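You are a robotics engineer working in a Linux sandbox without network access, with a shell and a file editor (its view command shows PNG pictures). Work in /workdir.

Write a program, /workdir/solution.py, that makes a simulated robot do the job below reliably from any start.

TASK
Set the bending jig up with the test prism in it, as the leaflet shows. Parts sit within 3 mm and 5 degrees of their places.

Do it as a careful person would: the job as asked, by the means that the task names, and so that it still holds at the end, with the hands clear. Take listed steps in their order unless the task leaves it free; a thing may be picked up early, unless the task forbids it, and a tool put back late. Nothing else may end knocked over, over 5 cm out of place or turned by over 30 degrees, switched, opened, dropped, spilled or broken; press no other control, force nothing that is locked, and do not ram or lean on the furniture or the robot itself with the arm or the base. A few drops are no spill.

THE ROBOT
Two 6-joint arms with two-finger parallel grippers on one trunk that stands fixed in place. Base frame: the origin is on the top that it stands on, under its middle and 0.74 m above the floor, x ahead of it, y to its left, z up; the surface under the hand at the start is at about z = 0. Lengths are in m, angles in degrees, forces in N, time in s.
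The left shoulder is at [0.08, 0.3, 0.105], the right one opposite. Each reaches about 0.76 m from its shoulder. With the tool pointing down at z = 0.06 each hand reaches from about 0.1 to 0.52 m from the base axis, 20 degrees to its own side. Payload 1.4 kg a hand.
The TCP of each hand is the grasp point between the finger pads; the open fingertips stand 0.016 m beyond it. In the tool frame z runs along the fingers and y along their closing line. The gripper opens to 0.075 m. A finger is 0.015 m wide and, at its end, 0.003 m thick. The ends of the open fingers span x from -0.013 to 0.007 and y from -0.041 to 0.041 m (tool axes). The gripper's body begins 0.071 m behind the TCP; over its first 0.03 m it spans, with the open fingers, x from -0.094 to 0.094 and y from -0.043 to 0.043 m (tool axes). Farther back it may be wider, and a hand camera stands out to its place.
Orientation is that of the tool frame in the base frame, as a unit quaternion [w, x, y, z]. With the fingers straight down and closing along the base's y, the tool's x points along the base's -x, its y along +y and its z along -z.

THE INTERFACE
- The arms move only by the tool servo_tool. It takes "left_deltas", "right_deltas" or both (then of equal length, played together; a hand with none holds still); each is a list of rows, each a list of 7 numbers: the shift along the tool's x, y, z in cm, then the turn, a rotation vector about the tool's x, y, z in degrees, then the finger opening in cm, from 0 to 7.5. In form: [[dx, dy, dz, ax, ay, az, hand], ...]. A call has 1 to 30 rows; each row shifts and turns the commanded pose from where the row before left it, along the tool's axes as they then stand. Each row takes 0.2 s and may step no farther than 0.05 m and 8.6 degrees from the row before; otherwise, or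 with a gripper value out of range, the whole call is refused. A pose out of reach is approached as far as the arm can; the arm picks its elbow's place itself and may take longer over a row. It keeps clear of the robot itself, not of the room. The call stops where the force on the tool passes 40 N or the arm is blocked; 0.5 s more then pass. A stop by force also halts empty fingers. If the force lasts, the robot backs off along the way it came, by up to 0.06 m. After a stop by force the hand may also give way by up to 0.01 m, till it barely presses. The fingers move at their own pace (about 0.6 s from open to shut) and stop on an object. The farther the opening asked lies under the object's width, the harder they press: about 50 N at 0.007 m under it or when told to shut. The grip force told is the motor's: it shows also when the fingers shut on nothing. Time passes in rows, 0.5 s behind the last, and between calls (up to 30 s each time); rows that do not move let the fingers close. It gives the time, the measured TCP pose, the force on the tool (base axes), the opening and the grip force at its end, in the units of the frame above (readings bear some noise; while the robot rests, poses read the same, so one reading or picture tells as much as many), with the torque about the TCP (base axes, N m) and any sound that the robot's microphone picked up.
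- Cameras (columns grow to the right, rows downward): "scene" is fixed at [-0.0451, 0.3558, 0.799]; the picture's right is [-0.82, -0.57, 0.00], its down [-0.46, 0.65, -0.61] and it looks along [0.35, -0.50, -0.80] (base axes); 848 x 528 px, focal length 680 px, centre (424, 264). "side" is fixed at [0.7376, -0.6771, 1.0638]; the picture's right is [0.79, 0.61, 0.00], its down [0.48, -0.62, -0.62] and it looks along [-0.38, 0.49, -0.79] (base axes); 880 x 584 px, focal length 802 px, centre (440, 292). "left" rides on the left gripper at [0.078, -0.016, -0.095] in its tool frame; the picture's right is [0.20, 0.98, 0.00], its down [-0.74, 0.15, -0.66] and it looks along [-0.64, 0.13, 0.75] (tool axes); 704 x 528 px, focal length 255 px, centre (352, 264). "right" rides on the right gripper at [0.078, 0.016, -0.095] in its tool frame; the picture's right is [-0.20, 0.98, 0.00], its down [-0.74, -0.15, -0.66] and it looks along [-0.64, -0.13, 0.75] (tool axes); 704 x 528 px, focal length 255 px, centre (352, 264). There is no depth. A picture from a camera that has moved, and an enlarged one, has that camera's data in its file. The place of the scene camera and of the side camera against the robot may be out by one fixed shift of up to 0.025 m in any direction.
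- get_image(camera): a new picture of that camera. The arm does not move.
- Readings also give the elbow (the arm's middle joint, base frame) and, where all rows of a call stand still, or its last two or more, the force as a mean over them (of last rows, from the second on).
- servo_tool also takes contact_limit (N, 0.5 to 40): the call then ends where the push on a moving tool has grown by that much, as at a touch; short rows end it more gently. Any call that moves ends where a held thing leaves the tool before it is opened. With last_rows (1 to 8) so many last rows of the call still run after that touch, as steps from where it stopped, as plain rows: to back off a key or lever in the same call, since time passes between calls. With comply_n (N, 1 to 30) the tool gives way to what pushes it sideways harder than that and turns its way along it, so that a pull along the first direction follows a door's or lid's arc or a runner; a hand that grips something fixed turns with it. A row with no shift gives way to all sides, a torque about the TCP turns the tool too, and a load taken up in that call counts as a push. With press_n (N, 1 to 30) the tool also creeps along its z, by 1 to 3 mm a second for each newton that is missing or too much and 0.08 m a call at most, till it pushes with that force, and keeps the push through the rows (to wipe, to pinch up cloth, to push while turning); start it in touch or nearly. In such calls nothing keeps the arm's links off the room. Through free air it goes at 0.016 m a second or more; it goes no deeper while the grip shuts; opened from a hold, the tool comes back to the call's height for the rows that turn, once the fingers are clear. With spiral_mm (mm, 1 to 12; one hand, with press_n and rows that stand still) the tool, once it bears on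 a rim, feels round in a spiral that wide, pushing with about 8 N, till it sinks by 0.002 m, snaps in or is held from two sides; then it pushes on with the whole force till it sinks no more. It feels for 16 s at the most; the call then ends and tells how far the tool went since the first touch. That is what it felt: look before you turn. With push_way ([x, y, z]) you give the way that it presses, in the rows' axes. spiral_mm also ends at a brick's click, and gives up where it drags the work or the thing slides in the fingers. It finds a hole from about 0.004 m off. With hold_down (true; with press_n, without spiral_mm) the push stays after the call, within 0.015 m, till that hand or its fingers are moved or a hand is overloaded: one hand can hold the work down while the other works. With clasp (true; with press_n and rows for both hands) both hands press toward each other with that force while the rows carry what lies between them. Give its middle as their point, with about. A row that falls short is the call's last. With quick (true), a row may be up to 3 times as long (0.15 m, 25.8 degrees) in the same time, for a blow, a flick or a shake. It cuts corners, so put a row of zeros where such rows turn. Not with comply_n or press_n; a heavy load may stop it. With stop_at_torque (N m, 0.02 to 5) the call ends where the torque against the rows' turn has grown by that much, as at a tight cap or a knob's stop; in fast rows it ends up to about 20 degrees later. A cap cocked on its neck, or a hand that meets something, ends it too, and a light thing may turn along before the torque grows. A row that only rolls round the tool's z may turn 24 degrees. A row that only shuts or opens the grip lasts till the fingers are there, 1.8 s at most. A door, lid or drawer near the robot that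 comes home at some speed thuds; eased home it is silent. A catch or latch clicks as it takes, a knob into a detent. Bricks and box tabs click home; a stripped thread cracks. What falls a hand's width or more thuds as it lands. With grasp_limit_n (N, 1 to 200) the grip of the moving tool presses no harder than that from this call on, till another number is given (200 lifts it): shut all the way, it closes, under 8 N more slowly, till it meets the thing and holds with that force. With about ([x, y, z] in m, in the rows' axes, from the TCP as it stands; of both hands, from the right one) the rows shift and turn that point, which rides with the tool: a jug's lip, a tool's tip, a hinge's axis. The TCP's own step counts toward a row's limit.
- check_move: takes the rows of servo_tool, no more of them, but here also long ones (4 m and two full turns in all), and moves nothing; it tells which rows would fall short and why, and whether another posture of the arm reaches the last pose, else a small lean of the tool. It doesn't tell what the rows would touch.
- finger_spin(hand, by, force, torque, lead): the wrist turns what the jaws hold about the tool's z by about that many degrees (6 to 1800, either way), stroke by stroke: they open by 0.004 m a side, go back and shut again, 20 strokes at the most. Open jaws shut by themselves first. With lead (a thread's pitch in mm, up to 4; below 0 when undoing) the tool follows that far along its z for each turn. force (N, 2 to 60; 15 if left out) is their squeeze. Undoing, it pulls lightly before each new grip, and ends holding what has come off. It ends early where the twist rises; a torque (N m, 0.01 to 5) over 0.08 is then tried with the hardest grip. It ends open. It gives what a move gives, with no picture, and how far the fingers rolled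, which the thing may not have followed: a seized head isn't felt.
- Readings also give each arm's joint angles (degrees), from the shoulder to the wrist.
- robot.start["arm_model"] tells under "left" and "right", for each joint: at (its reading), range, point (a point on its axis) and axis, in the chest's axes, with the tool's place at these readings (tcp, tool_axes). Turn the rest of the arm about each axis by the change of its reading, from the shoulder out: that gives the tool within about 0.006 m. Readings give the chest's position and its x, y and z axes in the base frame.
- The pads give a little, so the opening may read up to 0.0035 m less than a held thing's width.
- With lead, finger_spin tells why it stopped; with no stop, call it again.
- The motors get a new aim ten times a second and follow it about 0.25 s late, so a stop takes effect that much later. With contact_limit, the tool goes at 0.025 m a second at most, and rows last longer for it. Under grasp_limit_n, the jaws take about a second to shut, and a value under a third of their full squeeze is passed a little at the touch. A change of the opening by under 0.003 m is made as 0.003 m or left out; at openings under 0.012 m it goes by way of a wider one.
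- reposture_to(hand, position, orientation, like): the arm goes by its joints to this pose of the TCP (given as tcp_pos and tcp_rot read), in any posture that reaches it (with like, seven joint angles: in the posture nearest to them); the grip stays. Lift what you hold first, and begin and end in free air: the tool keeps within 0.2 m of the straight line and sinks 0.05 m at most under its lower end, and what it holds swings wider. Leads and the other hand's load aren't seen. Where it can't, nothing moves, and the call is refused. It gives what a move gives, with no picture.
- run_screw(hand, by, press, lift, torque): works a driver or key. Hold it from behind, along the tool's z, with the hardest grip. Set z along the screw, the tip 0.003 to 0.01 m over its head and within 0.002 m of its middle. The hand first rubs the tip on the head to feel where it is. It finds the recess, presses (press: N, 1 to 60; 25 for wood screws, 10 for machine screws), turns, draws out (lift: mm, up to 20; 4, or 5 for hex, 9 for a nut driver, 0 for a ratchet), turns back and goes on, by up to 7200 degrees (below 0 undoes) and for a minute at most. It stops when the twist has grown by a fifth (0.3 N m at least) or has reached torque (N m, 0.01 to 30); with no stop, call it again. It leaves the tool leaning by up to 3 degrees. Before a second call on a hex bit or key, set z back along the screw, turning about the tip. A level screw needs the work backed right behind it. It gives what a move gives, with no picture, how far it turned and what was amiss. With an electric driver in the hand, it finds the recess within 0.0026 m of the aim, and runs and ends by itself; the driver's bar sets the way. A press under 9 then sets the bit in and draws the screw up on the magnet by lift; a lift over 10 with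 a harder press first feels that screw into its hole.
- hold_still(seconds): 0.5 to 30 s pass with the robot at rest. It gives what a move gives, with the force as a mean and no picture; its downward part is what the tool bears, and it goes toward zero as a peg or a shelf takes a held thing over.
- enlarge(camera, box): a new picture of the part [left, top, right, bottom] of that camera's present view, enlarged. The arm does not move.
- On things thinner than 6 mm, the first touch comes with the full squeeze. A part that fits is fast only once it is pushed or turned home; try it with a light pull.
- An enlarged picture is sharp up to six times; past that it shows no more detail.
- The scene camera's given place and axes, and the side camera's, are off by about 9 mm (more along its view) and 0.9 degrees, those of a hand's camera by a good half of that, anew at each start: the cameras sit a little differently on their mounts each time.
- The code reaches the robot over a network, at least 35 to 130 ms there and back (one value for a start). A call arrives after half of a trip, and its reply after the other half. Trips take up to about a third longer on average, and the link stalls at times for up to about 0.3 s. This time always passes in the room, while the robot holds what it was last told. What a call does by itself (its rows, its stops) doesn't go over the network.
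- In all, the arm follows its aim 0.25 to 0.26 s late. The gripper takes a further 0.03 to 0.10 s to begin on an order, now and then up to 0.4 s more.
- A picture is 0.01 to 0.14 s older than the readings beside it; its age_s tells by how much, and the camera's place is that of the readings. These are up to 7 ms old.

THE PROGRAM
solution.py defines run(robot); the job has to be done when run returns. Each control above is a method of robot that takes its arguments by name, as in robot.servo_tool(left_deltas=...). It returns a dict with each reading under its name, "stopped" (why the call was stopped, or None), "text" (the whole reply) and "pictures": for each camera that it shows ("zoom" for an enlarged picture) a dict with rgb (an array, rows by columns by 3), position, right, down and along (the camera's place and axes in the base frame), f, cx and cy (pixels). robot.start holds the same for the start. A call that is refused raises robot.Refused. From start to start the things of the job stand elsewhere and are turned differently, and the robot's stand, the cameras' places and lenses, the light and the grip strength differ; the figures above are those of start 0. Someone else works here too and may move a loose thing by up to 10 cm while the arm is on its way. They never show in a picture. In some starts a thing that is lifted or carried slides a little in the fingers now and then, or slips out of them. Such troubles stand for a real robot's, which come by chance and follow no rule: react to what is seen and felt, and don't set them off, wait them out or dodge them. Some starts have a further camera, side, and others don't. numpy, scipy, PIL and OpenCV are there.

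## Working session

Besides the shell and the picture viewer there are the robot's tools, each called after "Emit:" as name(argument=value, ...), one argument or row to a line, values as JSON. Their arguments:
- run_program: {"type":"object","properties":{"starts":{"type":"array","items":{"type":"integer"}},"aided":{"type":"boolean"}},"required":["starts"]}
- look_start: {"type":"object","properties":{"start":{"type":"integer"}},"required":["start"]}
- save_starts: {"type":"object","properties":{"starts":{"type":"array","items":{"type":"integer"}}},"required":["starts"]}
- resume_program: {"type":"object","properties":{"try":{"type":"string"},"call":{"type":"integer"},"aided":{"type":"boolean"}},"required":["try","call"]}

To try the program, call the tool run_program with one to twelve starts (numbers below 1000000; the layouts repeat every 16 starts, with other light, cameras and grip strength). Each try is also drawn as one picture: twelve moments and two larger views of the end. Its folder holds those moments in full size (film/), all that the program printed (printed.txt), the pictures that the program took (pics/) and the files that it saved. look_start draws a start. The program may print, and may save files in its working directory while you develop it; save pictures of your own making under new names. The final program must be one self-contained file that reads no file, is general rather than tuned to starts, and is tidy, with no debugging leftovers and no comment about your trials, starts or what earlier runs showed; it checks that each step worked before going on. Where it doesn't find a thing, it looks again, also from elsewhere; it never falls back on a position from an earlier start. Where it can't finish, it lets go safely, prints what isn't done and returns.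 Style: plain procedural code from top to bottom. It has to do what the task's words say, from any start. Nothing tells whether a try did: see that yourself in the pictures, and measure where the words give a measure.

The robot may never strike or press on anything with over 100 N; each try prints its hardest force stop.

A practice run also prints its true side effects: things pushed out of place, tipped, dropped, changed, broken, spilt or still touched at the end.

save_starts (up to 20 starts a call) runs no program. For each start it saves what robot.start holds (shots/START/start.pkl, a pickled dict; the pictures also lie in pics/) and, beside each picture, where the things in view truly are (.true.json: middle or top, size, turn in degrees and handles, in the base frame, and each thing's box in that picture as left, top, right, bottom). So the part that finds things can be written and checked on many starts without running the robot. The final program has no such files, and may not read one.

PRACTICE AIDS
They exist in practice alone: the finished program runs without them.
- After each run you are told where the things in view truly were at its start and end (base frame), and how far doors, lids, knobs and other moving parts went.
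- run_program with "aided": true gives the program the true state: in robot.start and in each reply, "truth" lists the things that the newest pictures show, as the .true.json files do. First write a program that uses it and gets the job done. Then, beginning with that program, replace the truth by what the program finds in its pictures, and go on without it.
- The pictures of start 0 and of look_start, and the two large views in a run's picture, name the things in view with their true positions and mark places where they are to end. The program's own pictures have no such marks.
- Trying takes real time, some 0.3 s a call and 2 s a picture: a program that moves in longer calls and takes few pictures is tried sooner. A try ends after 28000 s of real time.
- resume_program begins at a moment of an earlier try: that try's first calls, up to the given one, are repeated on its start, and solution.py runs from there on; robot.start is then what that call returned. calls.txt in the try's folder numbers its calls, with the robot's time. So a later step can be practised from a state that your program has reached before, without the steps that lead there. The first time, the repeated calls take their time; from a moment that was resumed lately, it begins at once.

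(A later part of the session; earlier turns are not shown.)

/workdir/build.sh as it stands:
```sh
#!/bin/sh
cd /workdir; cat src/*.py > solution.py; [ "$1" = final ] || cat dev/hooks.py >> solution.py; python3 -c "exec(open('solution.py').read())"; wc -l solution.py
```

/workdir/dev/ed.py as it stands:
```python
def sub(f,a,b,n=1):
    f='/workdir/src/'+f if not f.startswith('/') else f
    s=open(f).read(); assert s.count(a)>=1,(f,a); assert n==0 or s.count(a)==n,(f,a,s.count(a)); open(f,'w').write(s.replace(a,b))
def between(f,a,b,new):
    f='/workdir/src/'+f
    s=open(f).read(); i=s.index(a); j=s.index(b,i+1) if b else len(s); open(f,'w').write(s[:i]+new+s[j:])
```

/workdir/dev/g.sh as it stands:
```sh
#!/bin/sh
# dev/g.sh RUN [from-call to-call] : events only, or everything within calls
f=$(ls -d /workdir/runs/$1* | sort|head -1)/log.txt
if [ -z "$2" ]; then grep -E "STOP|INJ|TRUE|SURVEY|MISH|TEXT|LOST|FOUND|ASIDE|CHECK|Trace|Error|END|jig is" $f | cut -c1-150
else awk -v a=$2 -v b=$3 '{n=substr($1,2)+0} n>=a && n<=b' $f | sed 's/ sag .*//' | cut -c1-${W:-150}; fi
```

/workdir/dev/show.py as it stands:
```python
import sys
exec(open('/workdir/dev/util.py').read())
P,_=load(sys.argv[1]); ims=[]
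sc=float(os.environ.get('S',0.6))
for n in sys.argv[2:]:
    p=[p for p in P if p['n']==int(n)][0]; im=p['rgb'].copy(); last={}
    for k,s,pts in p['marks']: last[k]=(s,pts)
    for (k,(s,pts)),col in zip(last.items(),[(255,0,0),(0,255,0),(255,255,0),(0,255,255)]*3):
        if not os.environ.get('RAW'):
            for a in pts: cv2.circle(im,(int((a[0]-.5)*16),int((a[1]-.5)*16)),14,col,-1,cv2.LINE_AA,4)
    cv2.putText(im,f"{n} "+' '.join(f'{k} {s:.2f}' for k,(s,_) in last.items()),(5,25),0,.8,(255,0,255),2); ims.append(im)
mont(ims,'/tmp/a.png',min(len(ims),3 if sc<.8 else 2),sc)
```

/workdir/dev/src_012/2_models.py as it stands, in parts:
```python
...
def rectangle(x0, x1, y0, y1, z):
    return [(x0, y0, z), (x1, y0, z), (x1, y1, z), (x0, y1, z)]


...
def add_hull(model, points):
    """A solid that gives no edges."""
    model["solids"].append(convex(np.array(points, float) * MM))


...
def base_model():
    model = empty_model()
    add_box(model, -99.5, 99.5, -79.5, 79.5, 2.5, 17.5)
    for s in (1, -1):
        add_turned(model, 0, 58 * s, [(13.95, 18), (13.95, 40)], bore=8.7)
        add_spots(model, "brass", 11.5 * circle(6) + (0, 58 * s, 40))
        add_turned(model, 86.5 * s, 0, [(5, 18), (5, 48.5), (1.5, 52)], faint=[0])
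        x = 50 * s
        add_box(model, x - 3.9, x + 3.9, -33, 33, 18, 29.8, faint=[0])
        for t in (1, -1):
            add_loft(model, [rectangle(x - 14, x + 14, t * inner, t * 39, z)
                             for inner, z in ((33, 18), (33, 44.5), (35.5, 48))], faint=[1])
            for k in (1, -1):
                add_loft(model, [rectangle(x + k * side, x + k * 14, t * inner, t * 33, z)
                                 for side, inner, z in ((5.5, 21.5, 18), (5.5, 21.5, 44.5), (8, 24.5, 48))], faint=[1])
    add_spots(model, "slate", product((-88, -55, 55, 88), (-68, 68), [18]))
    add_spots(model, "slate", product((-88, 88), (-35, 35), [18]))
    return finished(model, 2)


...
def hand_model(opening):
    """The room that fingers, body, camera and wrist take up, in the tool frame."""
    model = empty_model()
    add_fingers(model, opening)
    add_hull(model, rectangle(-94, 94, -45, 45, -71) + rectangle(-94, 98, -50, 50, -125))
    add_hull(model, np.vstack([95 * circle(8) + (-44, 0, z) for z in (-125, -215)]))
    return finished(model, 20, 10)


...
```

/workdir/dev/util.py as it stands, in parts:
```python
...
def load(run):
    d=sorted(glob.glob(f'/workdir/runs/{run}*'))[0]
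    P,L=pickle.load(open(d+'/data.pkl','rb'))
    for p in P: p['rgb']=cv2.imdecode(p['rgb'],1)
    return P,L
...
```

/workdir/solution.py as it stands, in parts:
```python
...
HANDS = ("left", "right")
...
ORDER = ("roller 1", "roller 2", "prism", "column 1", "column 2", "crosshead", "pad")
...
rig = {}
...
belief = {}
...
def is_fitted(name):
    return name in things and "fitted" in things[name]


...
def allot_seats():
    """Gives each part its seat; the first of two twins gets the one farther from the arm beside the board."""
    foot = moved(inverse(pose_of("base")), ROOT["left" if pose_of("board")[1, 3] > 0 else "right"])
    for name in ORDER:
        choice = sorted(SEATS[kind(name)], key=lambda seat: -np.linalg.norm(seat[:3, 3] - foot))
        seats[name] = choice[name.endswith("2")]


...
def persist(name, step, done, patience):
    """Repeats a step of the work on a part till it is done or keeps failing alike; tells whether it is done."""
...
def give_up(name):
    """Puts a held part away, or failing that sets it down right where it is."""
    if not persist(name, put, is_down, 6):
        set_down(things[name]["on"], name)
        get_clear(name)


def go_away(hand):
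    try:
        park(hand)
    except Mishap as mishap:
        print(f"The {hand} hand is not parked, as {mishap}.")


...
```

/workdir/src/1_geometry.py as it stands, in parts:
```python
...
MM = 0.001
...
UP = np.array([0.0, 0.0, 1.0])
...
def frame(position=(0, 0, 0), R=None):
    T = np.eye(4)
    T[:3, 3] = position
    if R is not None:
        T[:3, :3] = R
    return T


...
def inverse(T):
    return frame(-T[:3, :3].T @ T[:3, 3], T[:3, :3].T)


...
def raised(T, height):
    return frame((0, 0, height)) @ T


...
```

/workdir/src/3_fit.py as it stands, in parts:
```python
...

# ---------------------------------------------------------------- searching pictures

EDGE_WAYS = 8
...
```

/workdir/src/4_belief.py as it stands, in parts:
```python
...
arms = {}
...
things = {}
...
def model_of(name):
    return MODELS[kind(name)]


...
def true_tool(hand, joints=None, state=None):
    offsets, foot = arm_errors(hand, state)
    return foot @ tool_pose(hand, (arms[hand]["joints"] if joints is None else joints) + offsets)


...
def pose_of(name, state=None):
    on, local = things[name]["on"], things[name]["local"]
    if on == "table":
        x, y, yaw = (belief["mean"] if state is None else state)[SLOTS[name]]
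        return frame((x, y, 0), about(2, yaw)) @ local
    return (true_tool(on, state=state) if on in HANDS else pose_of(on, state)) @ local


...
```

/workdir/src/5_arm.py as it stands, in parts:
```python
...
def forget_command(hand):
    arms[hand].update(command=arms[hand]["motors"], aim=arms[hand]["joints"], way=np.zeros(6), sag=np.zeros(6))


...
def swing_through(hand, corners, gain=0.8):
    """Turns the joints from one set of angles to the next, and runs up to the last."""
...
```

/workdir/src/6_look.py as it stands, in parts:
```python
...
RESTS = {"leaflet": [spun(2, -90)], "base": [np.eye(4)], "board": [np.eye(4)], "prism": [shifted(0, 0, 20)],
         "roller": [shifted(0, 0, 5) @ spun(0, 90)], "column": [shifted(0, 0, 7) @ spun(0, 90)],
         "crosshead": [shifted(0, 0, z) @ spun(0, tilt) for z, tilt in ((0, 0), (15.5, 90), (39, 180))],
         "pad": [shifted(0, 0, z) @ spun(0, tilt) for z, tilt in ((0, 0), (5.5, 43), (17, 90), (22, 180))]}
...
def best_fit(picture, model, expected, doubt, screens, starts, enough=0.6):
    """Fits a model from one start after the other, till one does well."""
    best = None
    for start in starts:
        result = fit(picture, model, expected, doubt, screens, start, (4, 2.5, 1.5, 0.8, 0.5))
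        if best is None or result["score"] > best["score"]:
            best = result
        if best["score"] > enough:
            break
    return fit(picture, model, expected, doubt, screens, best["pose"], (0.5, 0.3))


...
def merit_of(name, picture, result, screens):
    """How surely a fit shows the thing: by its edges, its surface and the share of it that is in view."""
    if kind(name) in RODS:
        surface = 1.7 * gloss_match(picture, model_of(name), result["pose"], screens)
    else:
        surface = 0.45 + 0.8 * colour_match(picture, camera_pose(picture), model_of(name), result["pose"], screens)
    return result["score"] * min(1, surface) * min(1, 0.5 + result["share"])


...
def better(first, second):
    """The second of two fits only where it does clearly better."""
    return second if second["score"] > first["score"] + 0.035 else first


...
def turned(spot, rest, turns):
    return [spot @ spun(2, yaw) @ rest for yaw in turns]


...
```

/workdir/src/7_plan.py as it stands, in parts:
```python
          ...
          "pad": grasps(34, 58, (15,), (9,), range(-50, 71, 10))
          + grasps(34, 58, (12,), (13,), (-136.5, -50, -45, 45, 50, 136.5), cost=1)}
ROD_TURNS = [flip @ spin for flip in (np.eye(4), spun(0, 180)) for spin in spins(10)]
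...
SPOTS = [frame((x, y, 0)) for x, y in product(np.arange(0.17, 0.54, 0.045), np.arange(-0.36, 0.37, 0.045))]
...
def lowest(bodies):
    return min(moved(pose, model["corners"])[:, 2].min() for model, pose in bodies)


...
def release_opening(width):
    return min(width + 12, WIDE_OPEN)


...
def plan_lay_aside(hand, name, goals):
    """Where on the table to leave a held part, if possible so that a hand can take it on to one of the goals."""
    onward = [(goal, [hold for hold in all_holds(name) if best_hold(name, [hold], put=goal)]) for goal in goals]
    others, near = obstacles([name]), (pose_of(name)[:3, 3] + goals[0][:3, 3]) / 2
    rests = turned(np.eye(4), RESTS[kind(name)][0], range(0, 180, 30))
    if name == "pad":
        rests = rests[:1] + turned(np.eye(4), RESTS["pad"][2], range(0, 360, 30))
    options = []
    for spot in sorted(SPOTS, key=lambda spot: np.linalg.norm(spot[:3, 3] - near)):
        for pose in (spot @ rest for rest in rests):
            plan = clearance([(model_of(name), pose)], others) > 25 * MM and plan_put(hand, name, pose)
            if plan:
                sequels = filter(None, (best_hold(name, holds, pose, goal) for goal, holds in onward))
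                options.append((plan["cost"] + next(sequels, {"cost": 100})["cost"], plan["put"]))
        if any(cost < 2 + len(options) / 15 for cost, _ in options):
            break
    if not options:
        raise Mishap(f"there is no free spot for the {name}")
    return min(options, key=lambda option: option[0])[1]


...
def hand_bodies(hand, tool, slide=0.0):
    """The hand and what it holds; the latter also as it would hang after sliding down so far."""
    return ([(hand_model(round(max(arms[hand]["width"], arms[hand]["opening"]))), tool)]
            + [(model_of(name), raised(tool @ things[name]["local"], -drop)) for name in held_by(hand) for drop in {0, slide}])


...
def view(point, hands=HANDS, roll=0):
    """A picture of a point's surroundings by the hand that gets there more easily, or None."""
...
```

```bash
cd /workdir; cat > /tmp/e.py <<'EOF'
exec(open('/workdir/dev/ed.py').read())
sub('2_models.py','''    add_hull(model, rectangle(-94, 94, -45, 45, -71) + rectangle(-94, 98, -50, 50, -125))
''','''    for s in (1, -1):
        inner, outer = s * (opening / 2 + 3), s * min(opening / 2 + 24, 45)
        add_hull(model, rectangle(-28, -27, inner, inner + 3 * s, -12)
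                 + rectangle(-91, -27, inner, outer, -50) + rectangle(-94, -27, inner, outer, -71))
    add_hull(model, rectangle(-94, 76, -45, 45, -71) + rectangle(-94, 98, -48, 48, -95) + rectangle(-94, 98, -50, 50, -125))
''')
sub('7_plan.py','(-136.5, -50, -45, 45, 50, 136.5), cost=1)}','(45, 50, 143), cost=1)}')
sub('7_plan.py','''    if name == "pad":
        rests = rests[:1] + turned(np.eye(4), RESTS["pad"][2], range(0, 360, 30))
    options = []
    for spot in sorted(SPOTS, key=lambda spot: np.linalg.norm(spot[:3, 3] - near)):
        for pose in (spot @ rest for rest in rests):
''','''    if name == "pad":
        rests = rests[:1] + turned(np.eye(4), RESTS["pad"][2], range(0, 360, 30))
    as_held = raised(pose_of(name), 1.5 * MM - lowest(hand_bodies(hand, true_tool(hand))))
    as_held = turned(np.eye(4), frame(as_held[:3, 3] * UP, as_held[:3, :3]), range(0, 360, 30))
    options = []
    for choice, spot in product((rests, as_held), sorted(SPOTS, key=lambda spot: np.linalg.norm(spot[:3, 3] - near))):
        if choice is as_held and options:
            break
        for pose in (spot @ rest for rest in choice):
''')
sub('7_plan.py','''    """Where on the table to leave a held part, if possible so that a hand can take it on to one of the goals."""''','''    """Where on the table to leave a held part, if possible so that a hand can take it on to one of the goals.

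    If the hold allows none of its rests, it is left just as it hangs in the fingers.
    """''')
EOF
python3 /tmp/e.py; cat dev/plan.py; ./build.sh; (python3 dev/plan.py plain 0 1 2 3 4 5 6 7 > /tmp/p1.txt & python3 dev/plan.py plain 8 9 10 11 12 13 14 15 > /tmp/p2.txt; wait); cat /tmp/p1.txt /tmp/p2.txt | cut -c1-230
```

```text
exec(open('/workdir/dev/util.py').read())
import time,sys
def setup(s):
    T=truths(s); spreads=np.concatenate(list(DOUBTS.values())); belief.update(mean=0*spreads,doubt=np.diag(spreads**2)); things.clear()
    arms.update({h:{'joints':np.zeros(6)} for h in HANDS})
    for k in('base','board','prism','crosshead','pad','leaflet'):
        if k in T: put_on_table(k,T[k])
    things.update({n:{'on':'board','local':l} for n,l in ON_BOARD.items()}); allot_seats()
def route(name):
    out=''
    for k in range(4):
        r=plan_take(name,(p for _,p in stations(name)))
        if not r: return out+'NOTAKE'
        h=r['hand']; tl=lambda T:np.arccos(-T[2,2])/DEG
        arms[h].update(joints=joints_to(h,r['take']@r['grasp']),grip=r['width']); things[name]={'on':h,'local':inverse(r['grasp'])}
        out+=f"{h[0]}{r['opening']} {r['cost']:.1f} {tl(r['take']@r['grasp']):.0f}/"
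        for j,(on,pose) in enumerate(stations(name)):
            p=plan_put(h,name,pose)
            if p: break
        if p:
            out+=f"{tl(p['put']@p['grasp']):.0f}"
            if j==0: return out
            things[name]={'on':on,'local':inverse(pose_of(on))@pose}; out+=on+'>'; continue
        try: spot=plan_lay_aside(h,name,[p for _,p in stations(name)])
        except Mishap: return out+'NOSPOT'
        put_on_table(name,spot); out+='T>'
    return out+'LOOP'
if __name__=='__main__':
  mode=sys.argv[1]
  for s in map(int,sys.argv[2:]):
    setup(s); out=''; t=time.time(); rng=np.random.default_rng(s)
    for name in ORDER:
        if name not in things: continue
        seat=seats[name]
        if mode=='plain': out+=f" {name[:2]} {route(name)} |"
        elif name==mode=='pad':
            T=pose_of('pad')
            for k in (3,3,2,1):
                put_on_table('pad',frame((*(T[:2,3]+rng.normal(size=2)*.03),0))@spun(2,rng.uniform(0,360))@RESTS['pad'][k]); out+=f" [{k}] {route(name)} |"
        elif name==mode:
            for k in range(4):
                while True:
                    r=model_of(name)['high'][0]; x,y=rng.uniform(-130,130),rng.uniform(-80,80)
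                    L=shifted(x,y,r/MM+8*(abs(x)<104 and abs(y)<60))@spun(2,rng.normal()*(15 if 'roller' in name else 90))@spun(0,90)
                    things[name]={'on':'board','local':L}
                    if 0<clearance([(model_of(name),pose_of(name))],obstacles([name])): break
                out+=f" [{x:.0f},{y:.0f}] {route(name)} |"
        things[name]={'on':support_of(name),'local':seat,'fitted':1}
    print(s,out,f'{time.time()-t:.0f}s',flush=True)
1882 solution.py
0  ro r24 0.1 0/0 | ro r24 0.0 0/0 | pr l64 0.2 5/5 | co r40 0.1 10/10 | co r40 0.1 10/10 | cr r56 2.6 45/45 | pa l58 0.6 20/20 | 2s
1  ro r24 0.2 0/10 | ro r24 0.1 0/0 | pr l64 0.4 5/5 | co r40 0.5 20/20 | co r40 0.5 20/20 | cr l56 1.4 15/15 | pa l58 0.5 20/20 | 2s
2  ro r24 0.1 10/10 | ro r24 0.1 10/10 | pr l64 0.1 5/5 | co r40 0.7 20/20 | co r40 0.3 10/10 | cr l56 1.6 30/30 | pa l58 0.5 20/20 | 2sTraceback (most recent call last):
  File "/workdir/dev/plan.py", line 35, in <module>
    if mode=='plain': out+=f" {name[:2]} {route(name)} |"
                                          ~~~~~^^^^^^
  File "/workdir/dev/plan.py", line 24, in route
    try: spot=plan_lay_aside(h,name,[p for _,p in stations(name)])
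              ~~~~~~~~~~~~~~^^^^^^^^^^^^^^^^^^^^^^^^^^^^^^^^^^^^^^
  File "/workdir/src/7_plan.py", line 161, in plan_lay_aside
    as_held = raised(pose_of(name), 1.5 * MM - lowest(hand_bodies(hand, true_tool(hand))))
                                                      ~~~~~~~~~~~^^^^^^^^^^^^^^^^^^^^^^^
  File "/workdir/src/7_plan.py", line 196, in hand_bodies
    return ([(hand_model(round(max(arms[hand]["width"], arms[hand]["opening"]))), tool)]
                                   ~~~~~~~~~~^^^^^^^^^
KeyError: 'width'
Traceback (most recent call last):
  File "/workdir/dev/plan.py", line 35, in <module>
    if mode=='plain': out+=f" {name[:2]} {route(name)} |"
                                          ~~~~~^^^^^^
  File "/workdir/dev/plan.py", line 24, in route
    try: spot=plan_lay_aside(h,name,[p for _,p in stations(name)])
              ~~~~~~~~~~~~~~^^^^^^^^^^^^^^^^^^^^^^^^^^^^^^^^^^^^^^
  File "/workdir/src/7_plan.py", line 161, in plan_lay_aside
    as_held = raised(pose_of(name), 1.5 * MM - lowest(hand_bodies(hand, true_tool(hand))))
                                                      ~~~~~~~~~~~^^^^^^^^^^^^^^^^^^^^^^^
  File "/workdir/src/7_plan.py", line 196, in hand_bodies
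    return ([(hand_model(round(max(arms[hand]["width"], arms[hand]["opening"]))), tool)]
                                   ~~~~~~~~~~^^^^^^^^^
KeyError: 'width'
```

```bash
cd /workdir; cat > /tmp/e.py <<'EOF'
exec(open('/workdir/dev/ed.py').read())
sub('7_plan.py','''    as_held = raised(pose_of(name), 1.5 * MM - lowest(hand_bodies(hand, true_tool(hand))))
    as_held = turned(np.eye(4), frame(as_held[:3, 3] * UP, as_held[:3, :3]), range(0, 360, 30))
''','''    pose = frame(R=pose_of(name)[:3, :3])
    bodies = [(model_of(name), pose), (hand_model(release_opening(arms[hand]["grip"])), pose @ inverse(things[name]["local"]))]
    as_held = turned(np.eye(4), raised(pose, MM - lowest(bodies)), range(0, 360, 30))
''')
EOF
python3 /tmp/e.py; ./build.sh; (python3 dev/plan.py plain 0 1 2 3 4 5 6 7 > /tmp/p1.txt & python3 dev/plan.py plain 8 9 10 11 12 13 14 15 > /tmp/p2.txt; wait); cat /tmp/p1.txt /tmp/p2.txt | cut -c1-230;  (python3 dev/plan.py pad 0 1 2 3  > /tmp/p1.txt & python3 dev/plan.py pad 8 10 13 15 > /tmp/p2.txt; wait); cat /tmp/p1.txt /tmp/p2.txt | cut -c1-260
```

```text
1883 solution.py
0  ro r24 0.1 0/0 | ro r24 0.0 0/0 | pr l64 0.2 5/5 | co r40 0.1 10/10 | co r40 0.1 10/10 | cr r56 2.6 45/45 | pa l58 0.6 20/20 | 2s
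1  ro r24 0.2 0/10 | ro r24 0.1 0/0 | pr l64 0.4 5/5 | co r40 0.5 20/20 | co r40 0.5 20/20 | cr l56 1.4 15/15 | pa l58 0.5 20/20 | 2s
2  ro r24 0.1 10/10 | ro r24 0.1 10/10 | pr l64 0.1 5/5 | co r40 0.7 20/20 | co r40 0.3 10/10 | cr l56 1.6 30/30 | pa l58 0.5 20/20 | 2s
3  ro r24 0.0 0/0 | ro r24 0.0 0/0 | pr l64 0.2 10/10 | co r40 0.5 20/20 | co r40 0.1 10/10 | cr l56 0.0 5/T>r56 1.8 35/35 | pa l58 0.5 20/20 | 2s
4  ro r24 1.9 30/31base>l24 0.5 20/20 | ro r24 1.9 30/31 | pr l64 0.8 15/15 | co l40 2.7 40/40 | co r40 2.0 40/40 | cr l56 0.9 25/25 | pa l58 0.9 20/20 | 7s
5  ro r24 0.1 0/0 | ro r24 0.1 0/0 | pr r64 0.1 5/5 | co r40 0.1 10/10 | co r40 0.1 10/10 | cr l56 0.5 20/20 | pa l58 0.5 20/20 | 2s
6  ro r24 0.3 0/10 | ro r24 0.1 0/0 | pr l64 0.6 20/20 | co r40 0.6 20/20 | co r40 0.5 20/20 | cr l56 0.9 25/25 | pa l58 0.5 20/20 | 2s
7  ro r24 0.1 0/0 | ro r24 0.1 0/0 | pr l64 0.2 0/0 | co r40 0.1 10/10 | co r40 0.1 10/10 | cr l56 0.4 10/10 | pa l58 0.2 10/10 | 2s
8  ro r24 2.1 40/40 | ro r24 1.2 30/30 | pr l64 0.0 0/T>l64 0.2 10/10 | co l40 2.0 40/40 | co r40 1.1 30/30 | cr l56 0.0 0/T>r56 2.5 45/45 | pa l58 0.5 20/20 | 3s
9  ro r24 0.0 0/0 | ro r24 0.1 10/0 | pr l64 0.4 15/15 | co r40 0.5 20/20 | co r40 0.1 10/10 | cr l56 1.5 30/30 | pa l58 0.5 20/20 | 2s
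10  ro r24 0.2 0/10 | ro r24 0.2 10/0 | pr r64 0.3 15/15 | co r40 0.5 20/20 | co r40 0.2 10/10 | cr l56 1.6 35/35 | pa l58 1.1 30/30 | 2s
11  ro r24 0.2 10/10 | ro r24 0.1 0/10 | pr l64 0.2 0/0 | co r40 1.1 30/30 | co r40 0.4 10/10 | cr l56 2.5 20/20 | pa l58 0.1 10/10 | 2s
12  ro r24 0.2 10/10 | ro r24 0.1 10/10 | pr l64 1.9 25/25 | co r40 1.1 20/20 | co r40 0.5 20/20 | cr l56 0.6 15/15 | pa r58 0.3 10/10 | 2s
13  ro r24 0.0 0/0 | ro r24 0.0 0/0 | pr l64 0.0 0/0 | co r40 0.5 20/20 | co r40 0.1 10/10 | cr r56 0.3 15/15 | pa l58 0.1 10/10 | 2s
14  ro r24 0.3 0/10 | ro r24 0.2 0/0 | pr l64 0.4 5/5 | co r40 0.5 20/20 | co r40 0.5 20/20 | cr l56 1.9 35/35 | pa l58 0.5 20/20 | 2s
15  ro r24 0.2 10/10 | ro r24 0.1 0/10 | pr l64 0.1 0/0 | co r40 0.5 20/20 | co r40 0.1 10/10 | cr l56 0.0 5/T>r56 2.0 40/40 | pa l58 0.1 10/10 | 3s
0  [3] l58 1.9 37/T>r58 2.8 40/50 | [3] l58 1.9 37/T>r58 2.8 40/50 | [2] l58 2.7 40/50 | [1] l58 0.6 23/20 | 40s
1  [3] l58 1.9 37/T>r58 2.7 40/50 | [3] l58 1.9 37/T>r58 2.7 40/50 | [2] r58 3.0 53/T>l58 2.6 40/50 | [1] l58 1.0 13/30 | 47s
2  [3] l58 2.1 37/T>r58 2.9 50/40 | [3] l58 2.0 37/T>l58 2.9 31/60 | [2] l58 2.9 53/T>l58 3.4 22/70 | [1] l58 1.6 7/50 | 58s
3  [3] NOTAKE | [3] l58 2.1 37/T>r58 2.9 40/50 | [2] l58 2.9 50/40 | [1] NOTAKE | 19s
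8  [3] l58 2.1 37/T>l58 2.9 31/60 | [3] NOTAKE | [2] l58 3.0 53/T>l58 2.9 31/60 | [1] l58 3.6 27/70 | 30s
10  [3] l58 2.0 37/T>r58 2.8 50/40 | [3] l58 2.1 37/T>r58 2.8 50/40 | [2] l58 3.0 53/T>r58 2.8 50/40 | [1] l58 2.5 17/60 | 65s
13  [3] l58 2.2 37/T>r58 2.8 40/50 | [3] l58 2.0 37/T>r58 2.8 40/50 | [2] r58 2.8 40/50 | [1] l58 1.0 23/20 | 36s
15  [3] l58 1.9 37/T>l58 2.9 31/60 | [3] l58 1.9 37/T>l58 2.9 31/60 | [2] l58 3.0 50/40 | [1] l58 0.9 23/20 | 35s
```

```bash
cd /workdir; cat > dev/resume.py <<'EOF'


# ======== resume from a picture of an earlier run
def _resume(robot):
    P, _ = _pickle.load(open("/workdir/runs/%s/data.pkl" % _FROM[0], "rb"))
    st = [p for p in P if p["n"] == _FROM[1]][0]["state"]
    things.update(st["things"]); belief.update(st["belief"]); arms.update(st["arms"]); rig["robot"] = robot
    cams = list(HANDS) + sorted({p["camera"] for p in P} - set(HANDS))
    robot.start = {"pictures": {c: robot.get_image(camera=c)["pictures"][c] for c in cams}}
    allot_seats()
    for name in ORDER:
        if not persist(name, advance, is_fitted, 24):
            give_up(name)
            break
    for hand in HANDS:
        go_away(hand)
    print([n for n in ORDER if not is_fitted(n)])
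_run = _resume
EOF
cat > dev/res.sh <<'EOF'
#!/bin/sh
# dev/res.sh RUN PIC : builds a resuming solution and prints the call number
cd /workdir; ./build.sh; echo "_FROM = ('$1', $2)" >> solution.py; cat dev/resume.py >> solution.py
python3 -c "
import pickle
P,_=pickle.load(open('runs/$1/data.pkl','rb')); c=[p for p in P if p['n']==$2][0]['state']['call']; print('call',c)
print([l for l in open('runs/$1/calls.txt').read().splitlines() if l.split()[0].strip(':.')==str(c)][0][:150])"
EOF
chmod +x dev/res.sh; head -3 runs/016_start2/calls.txt | cut -c1-150; dev/g.sh 016_start2 324 333; dev/res.sh 016_start2 99
```

```text
1 3.2 s servo_tool
2 3.2 s enlarge
3 3.4 s get_image
[324 695s] TRUE [([451, 259, 11], -172.0, 180)]
[324 695s] MISHAP injected drop
[324 695s] LOST pad [527. 277.  53.]
[325 697s]   fingers left 46 46.1 0.0
[326 697s]   cand #96 left pad [(0.61, [454, 257, 22]), (0.51, [457, 266, 6]), (0.5, [454, 245, 6])]
[327 697s]   cand #97 left pad [(0.49, [462, 261, 6]), (0.44, [462, 253, 6]), (0.35, [453, 267, 6])]
[328 702s]   swing l z=175 err [ 2.1 -1.5  6.6] 0.8 F [ 1. -1.  2.] w=46.1
[329 702s]   cand #98 left pad [(0.68, [454, 260, 22]), (0.52, [452, 260, 0]), (0.51, [457, 266, 6])]
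[330 702s]   cand #99 left pad [(0.67, [453, 258, 22]), (0.5, [462, 258, 6]), (0.47, [462, 264, 6])]
[330 702s]   fit #99 left f802 pad s=0.63 sh=0.67 chi=0 [ 0.9  0.4 -0.4] [ 0.   0.1 -0. ]
[330 702s]   fit #99 left f802 pad s=0.67 sh=0.67 chi=1 [1.3 0.4 0. ] [0.3 1.5 0.4]
[330 702s] FOUND pad table [449. 257.  22.] z [-0. -0. -1.] # 99
[330 702s] PLAN pad None
[330 702s] PLAN pad ('left', 2.32, [16, 45, 85, 67, 41, -69], [7.0, 0.0, 4.0], 58)
[332 714s]   swing l z=55 err [-1.2  2.3  3.2] 1.1 F [ 1. -1.  2.] w=58.1
[333 714s]   fit #100 left f630 pad s=0.70 sh=1.00 chi=2 [ 3.6  1.9 -0.9] [0.  0.1 5.6]
[333 714s]   fit #100 left f630 pad s=0.70 sh=1.00 chi=1 [ 3.6  1.9 -1.1] [0.1 0.6 3.5]
1883 solution.py
call 330
330 703.3 s enlarge
```

Emit:
resume_program(
  try="runs/016_start2",
  call=330,
)

```text
start 2: the program ran to its end; ended at 873 s after 70 calls; force stops 0; side effects: none; picture: runs/018_start2/film.png
truly, at the start (base frame, m): bending jig base middle [0.345, 0.016, 0.026], turned -21.0 degrees; support roller middle [0.49, -0.319, 0.021], turned -92.0 degrees; guide column middle [0.458, -0.238, 0.063], turned -92.0 degrees; support roller middle [0.488, -0.374, 0.021], turned -92.0 degrees; guide column middle [0.528, -0.241, 0.063], turned -92.0 degrees; test prism middle [0.342, 0.309, 0.02], turned 0.0 degrees; crosshead middle [0.4, 0.207, 0.019], turned 101.0 degrees; pressure pad middle [0.531, 0.28, 0.011], turned 21.0 degrees; jig parts board middle [0.491, -0.299, 0.016], turned -92.0 degrees; leaflet middle [0.7, -0.005, 0.133], turned -89.0 degrees
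truly, at the end (base frame, m): bending jig base middle [0.345, 0.016, 0.026], turned -21.0 degrees; support roller middle [0.391, -0.002, 0.035], turned -21.0 degrees; guide column middle [0.325, -0.039, 0.073], turned -51.0 degrees; support roller middle [0.298, 0.034, 0.035], turned -21.0 degrees; guide column middle [0.366, 0.07, 0.073], turned 161.0 degrees; test prism middle [0.345, 0.016, 0.06], turned -21.0 degrees; crosshead middle [0.346, 0.015, 0.099], turned -21.0 degrees; pressure pad middle [0.346, 0.015, 0.122], turned 19.0 degrees
Trying again, as the pad does not go home.
[]
```

```bash
cd /workdir; dev/g.sh 018_start2 0 100 | grep -v "fit #" | cut -c1-120
```

```text
[5 709s]   swing l z=175 err [-0.  -2.7 -0.9] 0.7 F [ 1. -1.  3.] w=46.1
[6 709s]   cand #1 left pad [(0.51, [397, -310, 14]), (0.47, [453, -253, 14]), (0.28, [420, -268, 14])]
[6 709s]   cand #1 left pad [(0.51, [388, -301, 24]), (0.5, [385, -277, 24]), (0.43, [411, -256, 24])]
[6 709s]   cand #1 left pad [(0.23, [290, -18, 24]), (0.2, [368, 64, 24]), (0.2, [266, -15, 24])]
[6 709s]   cand #1 left pad [(0.32, [462, -126, 38]), (0.23, [284, -6, 38]), (0.19, [362, 67, 38])]
[6 709s]   cand #1 left pad [(0.35, [444, -114, 54]), (0.24, [281, 5, 54]), (0.18, [246, 8, 54])]
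[6 709s]   cand #1 left pad [(0.04, [482, 76, 17]), (0.0, [477, 35, 17]), (0.0, [386, -131, 17])]
[8 727s]   swing l z=250 err [-1.8 -1.5  7.2] 1.5 F [ 1. -1.  2.] w=46.1
[9 727s]   cand #2 scene pad [(0.7, [458, 257, 0]), (0.68, [452, 257, 22]), (0.61, [449, 260, 6])]
[10 727s]   cand #3 scene pad [(0.68, [453, 256, 22]), (0.63, [459, 259, 0]), (0.46, [453, 253, 6])]
[10 727s] FOUND pad table [453. 257.  22.] z [ 0. -0. -1.] # 3
[10 727s] PLAN pad None
[10 727s] PLAN pad ('left', 2.02, [14, 42, 86, 64, 35, -74], [6.0, 0.0, 3.0], 58)
[12 740s]   swing l z=57 err [-5.4 -0.6 -3.4] 0.6 F [4. 1. 2.] w=58.1
[13 740s]   cand #4 left pad [(0.62, [452, 256, 22]), (0.62, [452, 256, 22])]
[14 742s]   swing l z=47 err [-1.3  2.  -0.7] 0.4 F [-4. -2.  3.] w=58.1
[15 745s]   swing l z=47 err [-0.7  0.7  0.3] 0.2 F [ 0. -1.  2.] w=58.1
[16 746s]   shift l z=22 err [-0.2  0.8 -0.4] 0.1 F [-1. -0.  2.] w=58.1
[18 748s]   fingers left 0 32.5 59.9
[19 750s]   shift l z=54 err [ 0.9  0.5 -7.1] 0.3 F [ 0.  0. -4.] w=32.5
[20 750s] PLAN pad None
[20 750s] ASIDE pad [305. 180.  17.]
[22 776s]   swing l z=56 err [-4.7 -3.7 -0.3] 2.0 F [-1.  0.  2.] w=32.5
[24 778s]   shift l z=46 err [-3.5 -5.1 -0.7] 1.4 F [-1. -0.  1.] w=32.5
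[25 780s]   shift l z=36 err [-2.8 -5.9 -0.1] 1.5 F [-2.  0.  2.] w=32.5
[26 781s]   shift l z=26 err [-2.6 -6.2 -0.8] 1.5 F [-1. -4.  1.] w=32.5
[27 783s]   shift l z=16 err [ 0.8 -7.4  6.6] 1.4 F [-2.  1.  6.] w=32.5
[28 784s]   shift l z=13 err [ 4.3 -7.8  9.1] 1.8 F [-1.  1.  8.] w=32.5
[29 785s]   fingers left 46 45.6 0.1
[30 787s]   shift l z=51 err [ 1.6 -7.2  1.3] 1.1 F [-0.  0. -2.] w=45.6
[31 787s]   cand #8 left pad [(0.56, [304, 181, 17])]
[31 787s] PLAN pad ('left', 3.0, [-4, 33, 98, 72, 24, -29], [-40, -9, 131, 1, 9, 4], [12.0, 0.0, 16.0], 58)
[33 798s]   swing l z=70 err [ 0.8  5.2 -1. ] 1.7 F [ 0. -1.  2.] w=57.5
[35 800s]   swing l z=60 err [-0.3  2.1  0.4] 0.6 F [-1. -1.  2.] w=57.5
[36 802s]   swing l z=60 err [ 0.1  0.2 -0.1] 0.3 F [ 0. -1.  2.] w=57.5
[37 804s]   shift l z=26 err [-0.3  0.1 -0.8] 0.4 F [ 1. -1.  3.] w=57.5
[38 804s]   cand #10 left pad [(0.5, [303, 178, 17])]
[39 806s]   fingers left 0 33.0 60.2
[40 808s]   shift l z=58 err [ 3.4 -0.4 -7.5] 0.4 F [ 0.  0. -4.] w=33.0
[41 808s] PLAN pad ('left', 2.33, [-45, -10, 133, -1, -3, -3], [13.0, 0.0, 15.0], 0)
[43 820s]   swing l z=160 err [-5.6  3.6 -7.6] 2.5 F [-1. -1.  2.] w=33.0
[44 820s]   SEAT pad [-2.1 -9.7 23.1] [ 0.6  0.2 -0.5]
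[45 823s]   swing l z=143 err [-0.9 -0.3 -1.8] 0.6 F [-3. -0.  1.] w=33.0
[46 825s]   swing l z=143 err [-0.4  0.6 -0.6] 0.3 F [-0. -0.  1.] w=33.0
[47 825s]   SEAT pad [-0.2  0.6 12.6] [-3.9  1.6  0.3]
[48 830s]   swing l z=143 err [-0.7  0.1  0.6] 0.2 F [ 0. -1.  2.] w=33.0
[49 830s]   SEAT pad [-1.2 -0.2 14.9] [ 0.3 -0.2  0.2]
[50 833s]   swing l z=143 err [ 0.5  0.9 -0. ] 0.2 F [-1. -1.  1.] w=33.0
[51 835s]   swing l z=143 err [ 0.1  0.3 -0.5] 0.4 F [-2.  1. -0.] w=33.0
[52 835s]   SEAT pad [ 1.2 -0.2 13.5] [ 2.4 -0.7 -0.3]
[53 838s]   shift l z=136 err [-0.1  0.4  0.5] 0.4 F [0. 0. 2.] w=33.0
[54 839s]   shift l z=131 err [ 1.1 -0.8  4.6] 0.3 F [-0.  0.  3.] w=33.0
[55 839s]   SEAT pad [ 1.2 -0.3  6.8] [ 2.  -0.6 -0.8]
[55 839s] MISHAP the pad does not go home
[56 842s]   shift l z=151 err [ 0.6 -0.2 -1.1] 0.2 F [-0. -1. -5.] w=33.0
[56 842s] PLAN pad ('left', 2.2, [-45, -8, 130, 1, -3, -4], [12.0, 0.0, 16.0], 0)
[57 845s]   swing l z=161 err [ 0.3 -1.   0.4] 0.1 F [-1. -0.  2.] w=33.0
[58 845s]   cand #17 left base []
[58 845s]   SEAT pad [ 0.4  1.  31.5] [-1.5  0.3  0.2]
[59 849s]   swing l z=143 err [ 0.6  0.8 -0.1] 0.2 F [-1. -1.  2.] w=33.0
[60 851s]   swing l z=143 err [0.  0.3 0.3] 0.2 F [-1. -1.  1.] w=33.0
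[61 851s]   SEAT pad [ 0.3  0.5 14.9] [ 0.  -0.1  0.1]
[62 854s]   shift l z=138 err [-0.2  0.5 -0. ] 0.1 F [-1. -1.  2.] w=33.0
[63 855s]   shift l z=132 err [-0.2  0.3  0.8] 0.2 F [ 1. -4.  3.] w=33.0
[64 856s]   shift l z=127 err [ 1.1 -1.   3.8] 0.8 F [-2.  0.  2.] w=33.0
[65 856s]   cand #19 left base []
[65 856s]   SEAT pad [  2.5   6.9 -12.7] [ 3.1 -1.5  0.2]
[66 860s]   fingers left 46 45.900000000000006 0.2
[67 862s]   shift l z=152 err [ 4.5 -4.1  7.5] 2.0 F [-0.  0. -4.] w=45.9
[68 862s]   cand #20 left base []
[68 862s] CHECK xh [ 1.5 -0.6  0. ] [ 1.9 -0.1 -0.6]
[68 862s] CHECK pad [ 0.5 -0.2  0.6] 1.3
[70 873s]   swing l z=248 err [-2.1 -2.4  8.5] 1.9 F [2. 1. 5.] w=45.9
[70 873s] END real 579 cpu 47
```

View /workdir/runs/018_start2/film.png

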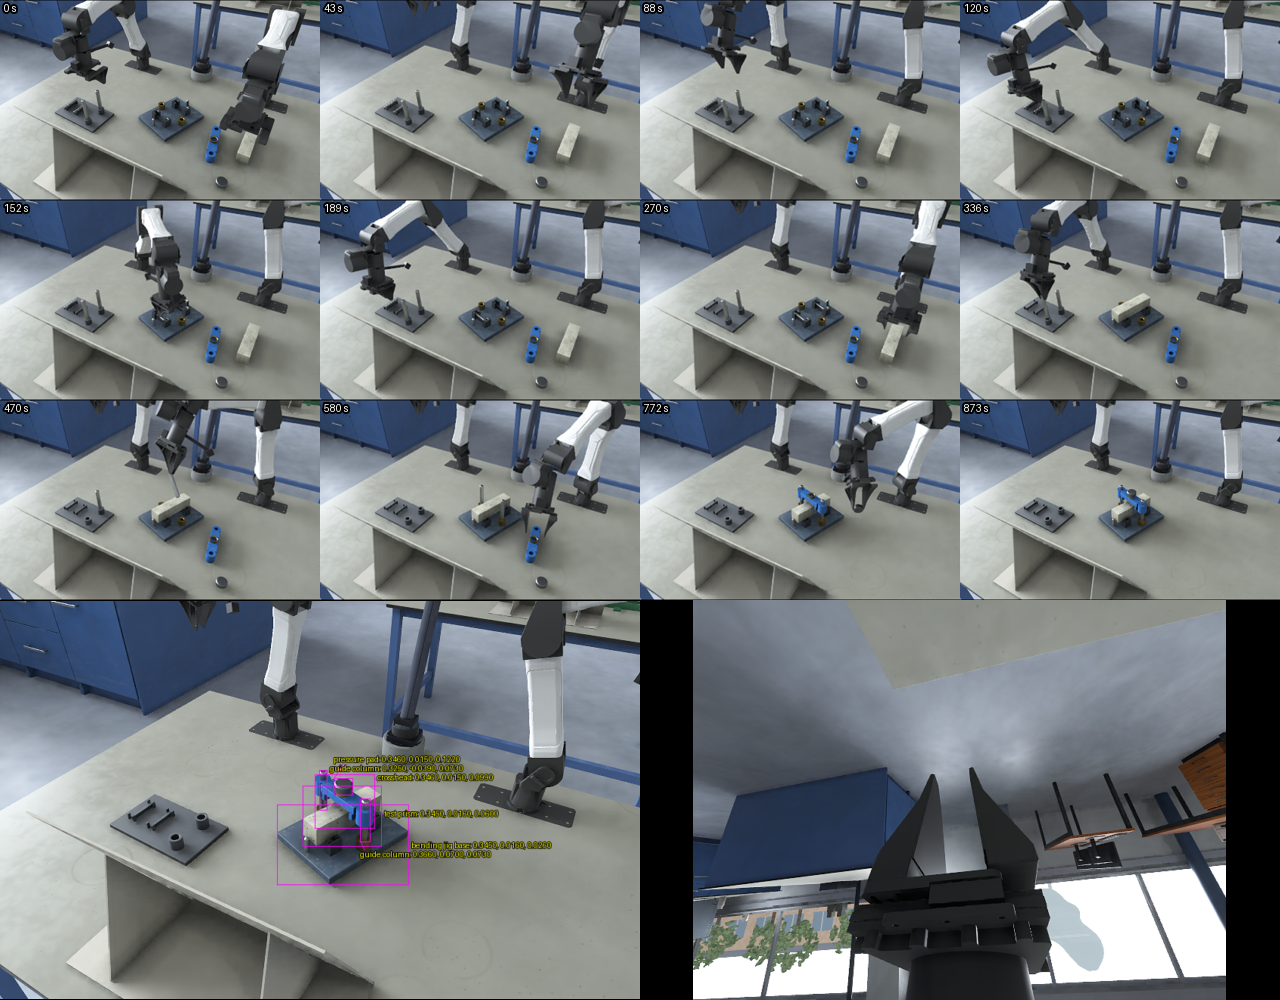

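```bash
cd /workdir; dev/g.sh 018_start2 44 65 | grep -E "fit #|SEAT" | cut -c1-120; python3 dev/show.py 018_start2 13 16 19
```

```text
[44 820s]   fit #12 left f399 base s=0.71 sh=0.23 chi=2 [ 1.8 -0.5  0.9] [-0.1 -0.   0.1]
[44 820s]   fit #12 left f399 base s=0.71 sh=0.23 chi=0 [ 1.9 -0.4  0.8] [-0.1  0.   0.1]
[44 820s]   fit #12 left f399 crosshead s=0.80 sh=0.88 chi=1 [ 0.7  0.8 -0.6] [ 0.3 -0.3  0.1]
[44 820s]   fit #12 left f399 pad s=0.73 sh=0.87 chi=1 [0.2 0.2 0.5] [ 0.1 -3.9  0.1]
[44 820s]   fit #12 left f399 pad s=0.76 sh=0.88 chi=0 [1.4 0.3 0.1] [0.2 0.  0.1]
[44 820s]   SEAT pad [-2.1 -9.7 23.1] [ 0.6  0.2 -0.5]
[47 825s]   fit #13 left f360 base s=0.67 sh=0.26 chi=1 [0.2 0.3 0.3] [ 0.1  0.1 -0. ]
[47 825s]   fit #13 left f360 base s=0.67 sh=0.26 chi=0 [0.2 0.3 0.3] [ 0.1  0.1 -0.1]
[47 825s]   fit #13 left f360 crosshead s=0.82 sh=0.88 chi=0 [-0.  -0.3  0.2] [ 0.3  0.  -0.2]
[47 825s]   fit #13 left f360 pad s=0.75 sh=0.88 chi=0 [ 1.1  0.2 -0. ] [0.1 1.1 0. ]
[47 825s]   fit #13 left f360 pad s=0.79 sh=0.89 chi=0 [ 1.4  0.1 -0.5] [ 0.2  3.8 -0. ]
[47 825s]   fit #13 left f360 pad s=0.79 sh=0.89 chi=0 [0.1 0.  0. ] [0.1 0.  0. ]
[47 825s]   SEAT pad [-0.2  0.6 12.6] [-3.9  1.6  0.3]
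[49 830s]   fit #14 left f357 base s=0.64 sh=0.26 chi=2 [-0.3 -1.5  0.2] [ 0.   0.1 -0.1]
[49 830s]   fit #14 left f357 base s=0.65 sh=0.26 chi=0 [-0.3 -1.5  0.2] [ 0.   0.1 -0.1]
[49 830s]   fit #14 left f357 crosshead s=0.80 sh=0.88 chi=0 [ 0.2  0.2 -0.2] [-0.2 -0.  -0. ]
[49 830s]   fit #14 left f357 pad s=0.71 sh=0.89 chi=0 [0.1 0.1 0. ] [-0.  -0.2  0. ]
[49 830s]   fit #14 left f357 pad s=0.71 sh=0.89 chi=0 [0.2 0.1 0. ] [ 0.  -0.2  0. ]
[49 830s]   SEAT pad [-1.2 -0.2 14.9] [ 0.3 -0.2  0.2]
[52 835s]   fit #15 left f355 base s=0.63 sh=0.27 chi=5 [0.5 1.1 0.5] [0.1 0.  0.1]
[52 835s]   fit #15 left f355 base s=0.63 sh=0.27 chi=0 [0.5 1.2 0.5] [0.1 0.1 0.1]
[52 835s]   fit #15 left f355 crosshead s=0.80 sh=0.88 chi=0 [-0.6  0.2  0.1] [-0.1 -0.1  0.1]
[52 835s]   fit #15 left f355 pad s=0.71 sh=0.89 chi=1 [-0.1  0.1  0.5] [ 0.1 -2.8  0. ]
[52 835s]   fit #15 left f355 pad s=0.71 sh=0.89 chi=0 [-0.6  0.1  0.4] [ 0.1 -3.1  0. ]
[52 835s]   SEAT pad [ 1.2 -0.2 13.5] [ 2.4 -0.7 -0.3]
[55 839s]   fit #16 left f362 base s=0.65 sh=0.29 chi=0 [0.1 0.1 0.3] [0.1 0.1 0. ]
[55 839s]   fit #16 left f362 base s=0.65 sh=0.29 chi=0 [-0.   0.1  0.2] [ 0.1  0.1 -0. ]
[55 839s]   fit #16 left f362 crosshead s=0.86 sh=0.88 chi=1 [ 0.5  0.4 -0.7] [-1.9  0.4  0.4]
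[55 839s]   fit #16 left f362 pad s=0.73 sh=0.68 chi=1 [-0.1 -0.1 -0.5] [-0.2  2.9 -0. ]
[55 839s]   fit #16 left f362 pad s=0.73 sh=0.68 chi=0 [ 0.  -0.1 -0.5] [-0.2  3.  -0. ]
[55 839s]   SEAT pad [ 1.2 -0.3  6.8] [ 2.  -0.6 -0.8]
[58 845s]   fit #17 left f424 base s=0.58 sh=0.18 chi=0 [ 0.3 -0.2  0.6] [-0.  -0.1 -0. ]
[58 845s]   fit #17 left f424 base s=0.60 sh=0.18 chi=0 [ 1.2 -0.2  0. ] [0.2 0.1 0. ]
[58 845s]   fit #17 left f424 crosshead s=0.80 sh=0.88 chi=1 [ 0.2 -0.7  0.4] [ 1.3 -0.1 -0.3]
[58 845s]   fit #17 left f424 pad s=0.76 sh=0.88 chi=0 [-0.5 -0.  -0.1] [ 0.1  0.3 -0. ]
[58 845s]   fit #17 left f424 pad s=0.76 sh=0.88 chi=0 [-0.5 -0.  -0.1] [ 0.1  0.3 -0. ]
[58 845s]   SEAT pad [ 0.4  1.  31.5] [-1.5  0.3  0.2]
[61 851s]   fit #18 left f357 base s=0.64 sh=0.26 chi=1 [ 0.4 -0.  -0.2] [0.1 0.1 0. ]
[61 851s]   fit #18 left f357 base s=0.64 sh=0.26 chi=0 [ 0.5 -0.  -0.3] [0.1 0.1 0. ]
[61 851s]   fit #18 left f357 crosshead s=0.80 sh=0.88 chi=0 [-0.2  0.1  0.1] [ 0.7 -0.3 -0.2]
[61 851s]   fit #18 left f357 pad s=0.72 sh=0.89 chi=0 [0.4 0.  0.1] [ 0.  -0.7  0. ]
[61 851s]   fit #18 left f357 pad s=0.72 sh=0.89 chi=0 [0.5 0.  0.1] [ 0.  -0.7  0. ]
[61 851s]   SEAT pad [ 0.3  0.5 14.9] [ 0.  -0.1  0.1]
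[65 856s]   fit #19 left f366 base s=0.61 sh=0.29 chi=0 [ 0.1 -0.3  0.3] [-0. -0. -0.]
[65 856s]   fit #19 left f366 base s=0.61 sh=0.29 chi=0 [ 0.1 -0.3  0.3] [-0.  0. -0.]
[65 856s]   fit #19 left f366 crosshead s=0.90 sh=0.88 chi=0 [ 0.  -0.2  0.2] [ 0.2  0.1 -0. ]
[65 856s]   fit #19 left f366 pad s=0.71 sh=0.59 chi=0 [ 0.7 -0.   0.1] [-0.1  0.2 -0. ]
[65 856s]   fit #19 left f366 pad s=0.76 sh=0.15 chi=4 [  4.2  -0.1 -13.9] [-0.1 -2.9  0. ]
[65 856s]   fit #19 left f366 pad s=0.74 sh=0.14 chi=0 [ 0.4 -0.  -0. ] [-0.1 -0.6  0. ]
[65 856s]   SEAT pad [  2.5   6.9 -12.7] [ 3.1 -1.5  0.2]
```

View /tmp/a.png

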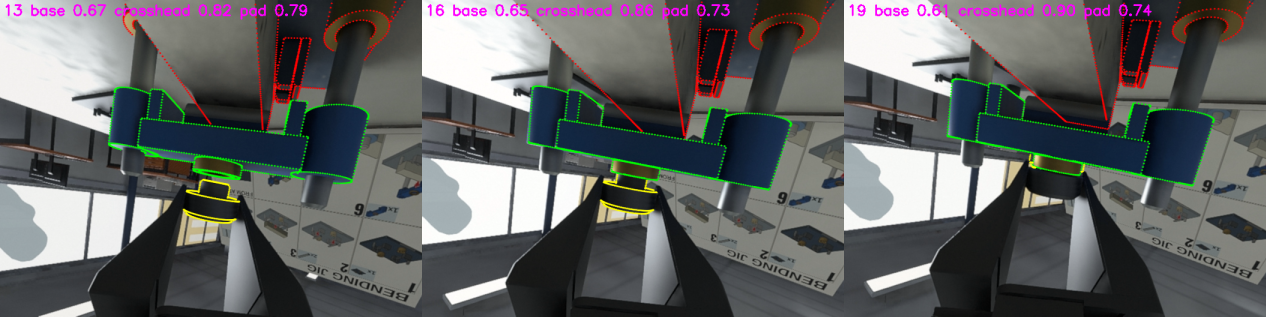

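```bash
cd /workdir; cat > /tmp/e.py <<'EOF'
exec(open('/workdir/dev/ed.py').read())
sub('3_fit.py','''# ---------------------------------------------------------------- searching pictures
''','''def worth(result):
    """A fit's score, marked down where little of the model is in view."""
    return result["score"] * min(1, 0.5 + result["share"])


# ---------------------------------------------------------------- searching pictures
''')
sub('6_look.py','if best is None or result["score"] > best["score"]:','if best is None or worth(result) > worth(best):')
sub('6_look.py','return result["score"] * min(1, surface) * min(1, 0.5 + result["share"])','return worth(result) * min(1, surface)')
sub('6_look.py','return second if second["score"] > first["score"] + 0.035 else first','return second if worth(second) > worth(first) + 0.035 else first')
sub('8_job.py','''    for hand in HANDS:
        go_away(hand)
    missing''','''    for hand in arms:
        go_away(hand)
    missing''')
sub('8_job.py','''    for hand in arms:
        go_away(hand)
    missing''','''    for hand in HANDS:
        go_away(hand)
    missing''')
sub('8_job.py','''    for hand in HANDS:
        forget_command(hand)
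        swing_through(''','''    for hand in HANDS:
        forget_command(hand)
    for hand in HANDS:
        swing_through(''')
EOF
python3 /tmp/e.py; ./build.sh
```

```text
1889 solution.py
```

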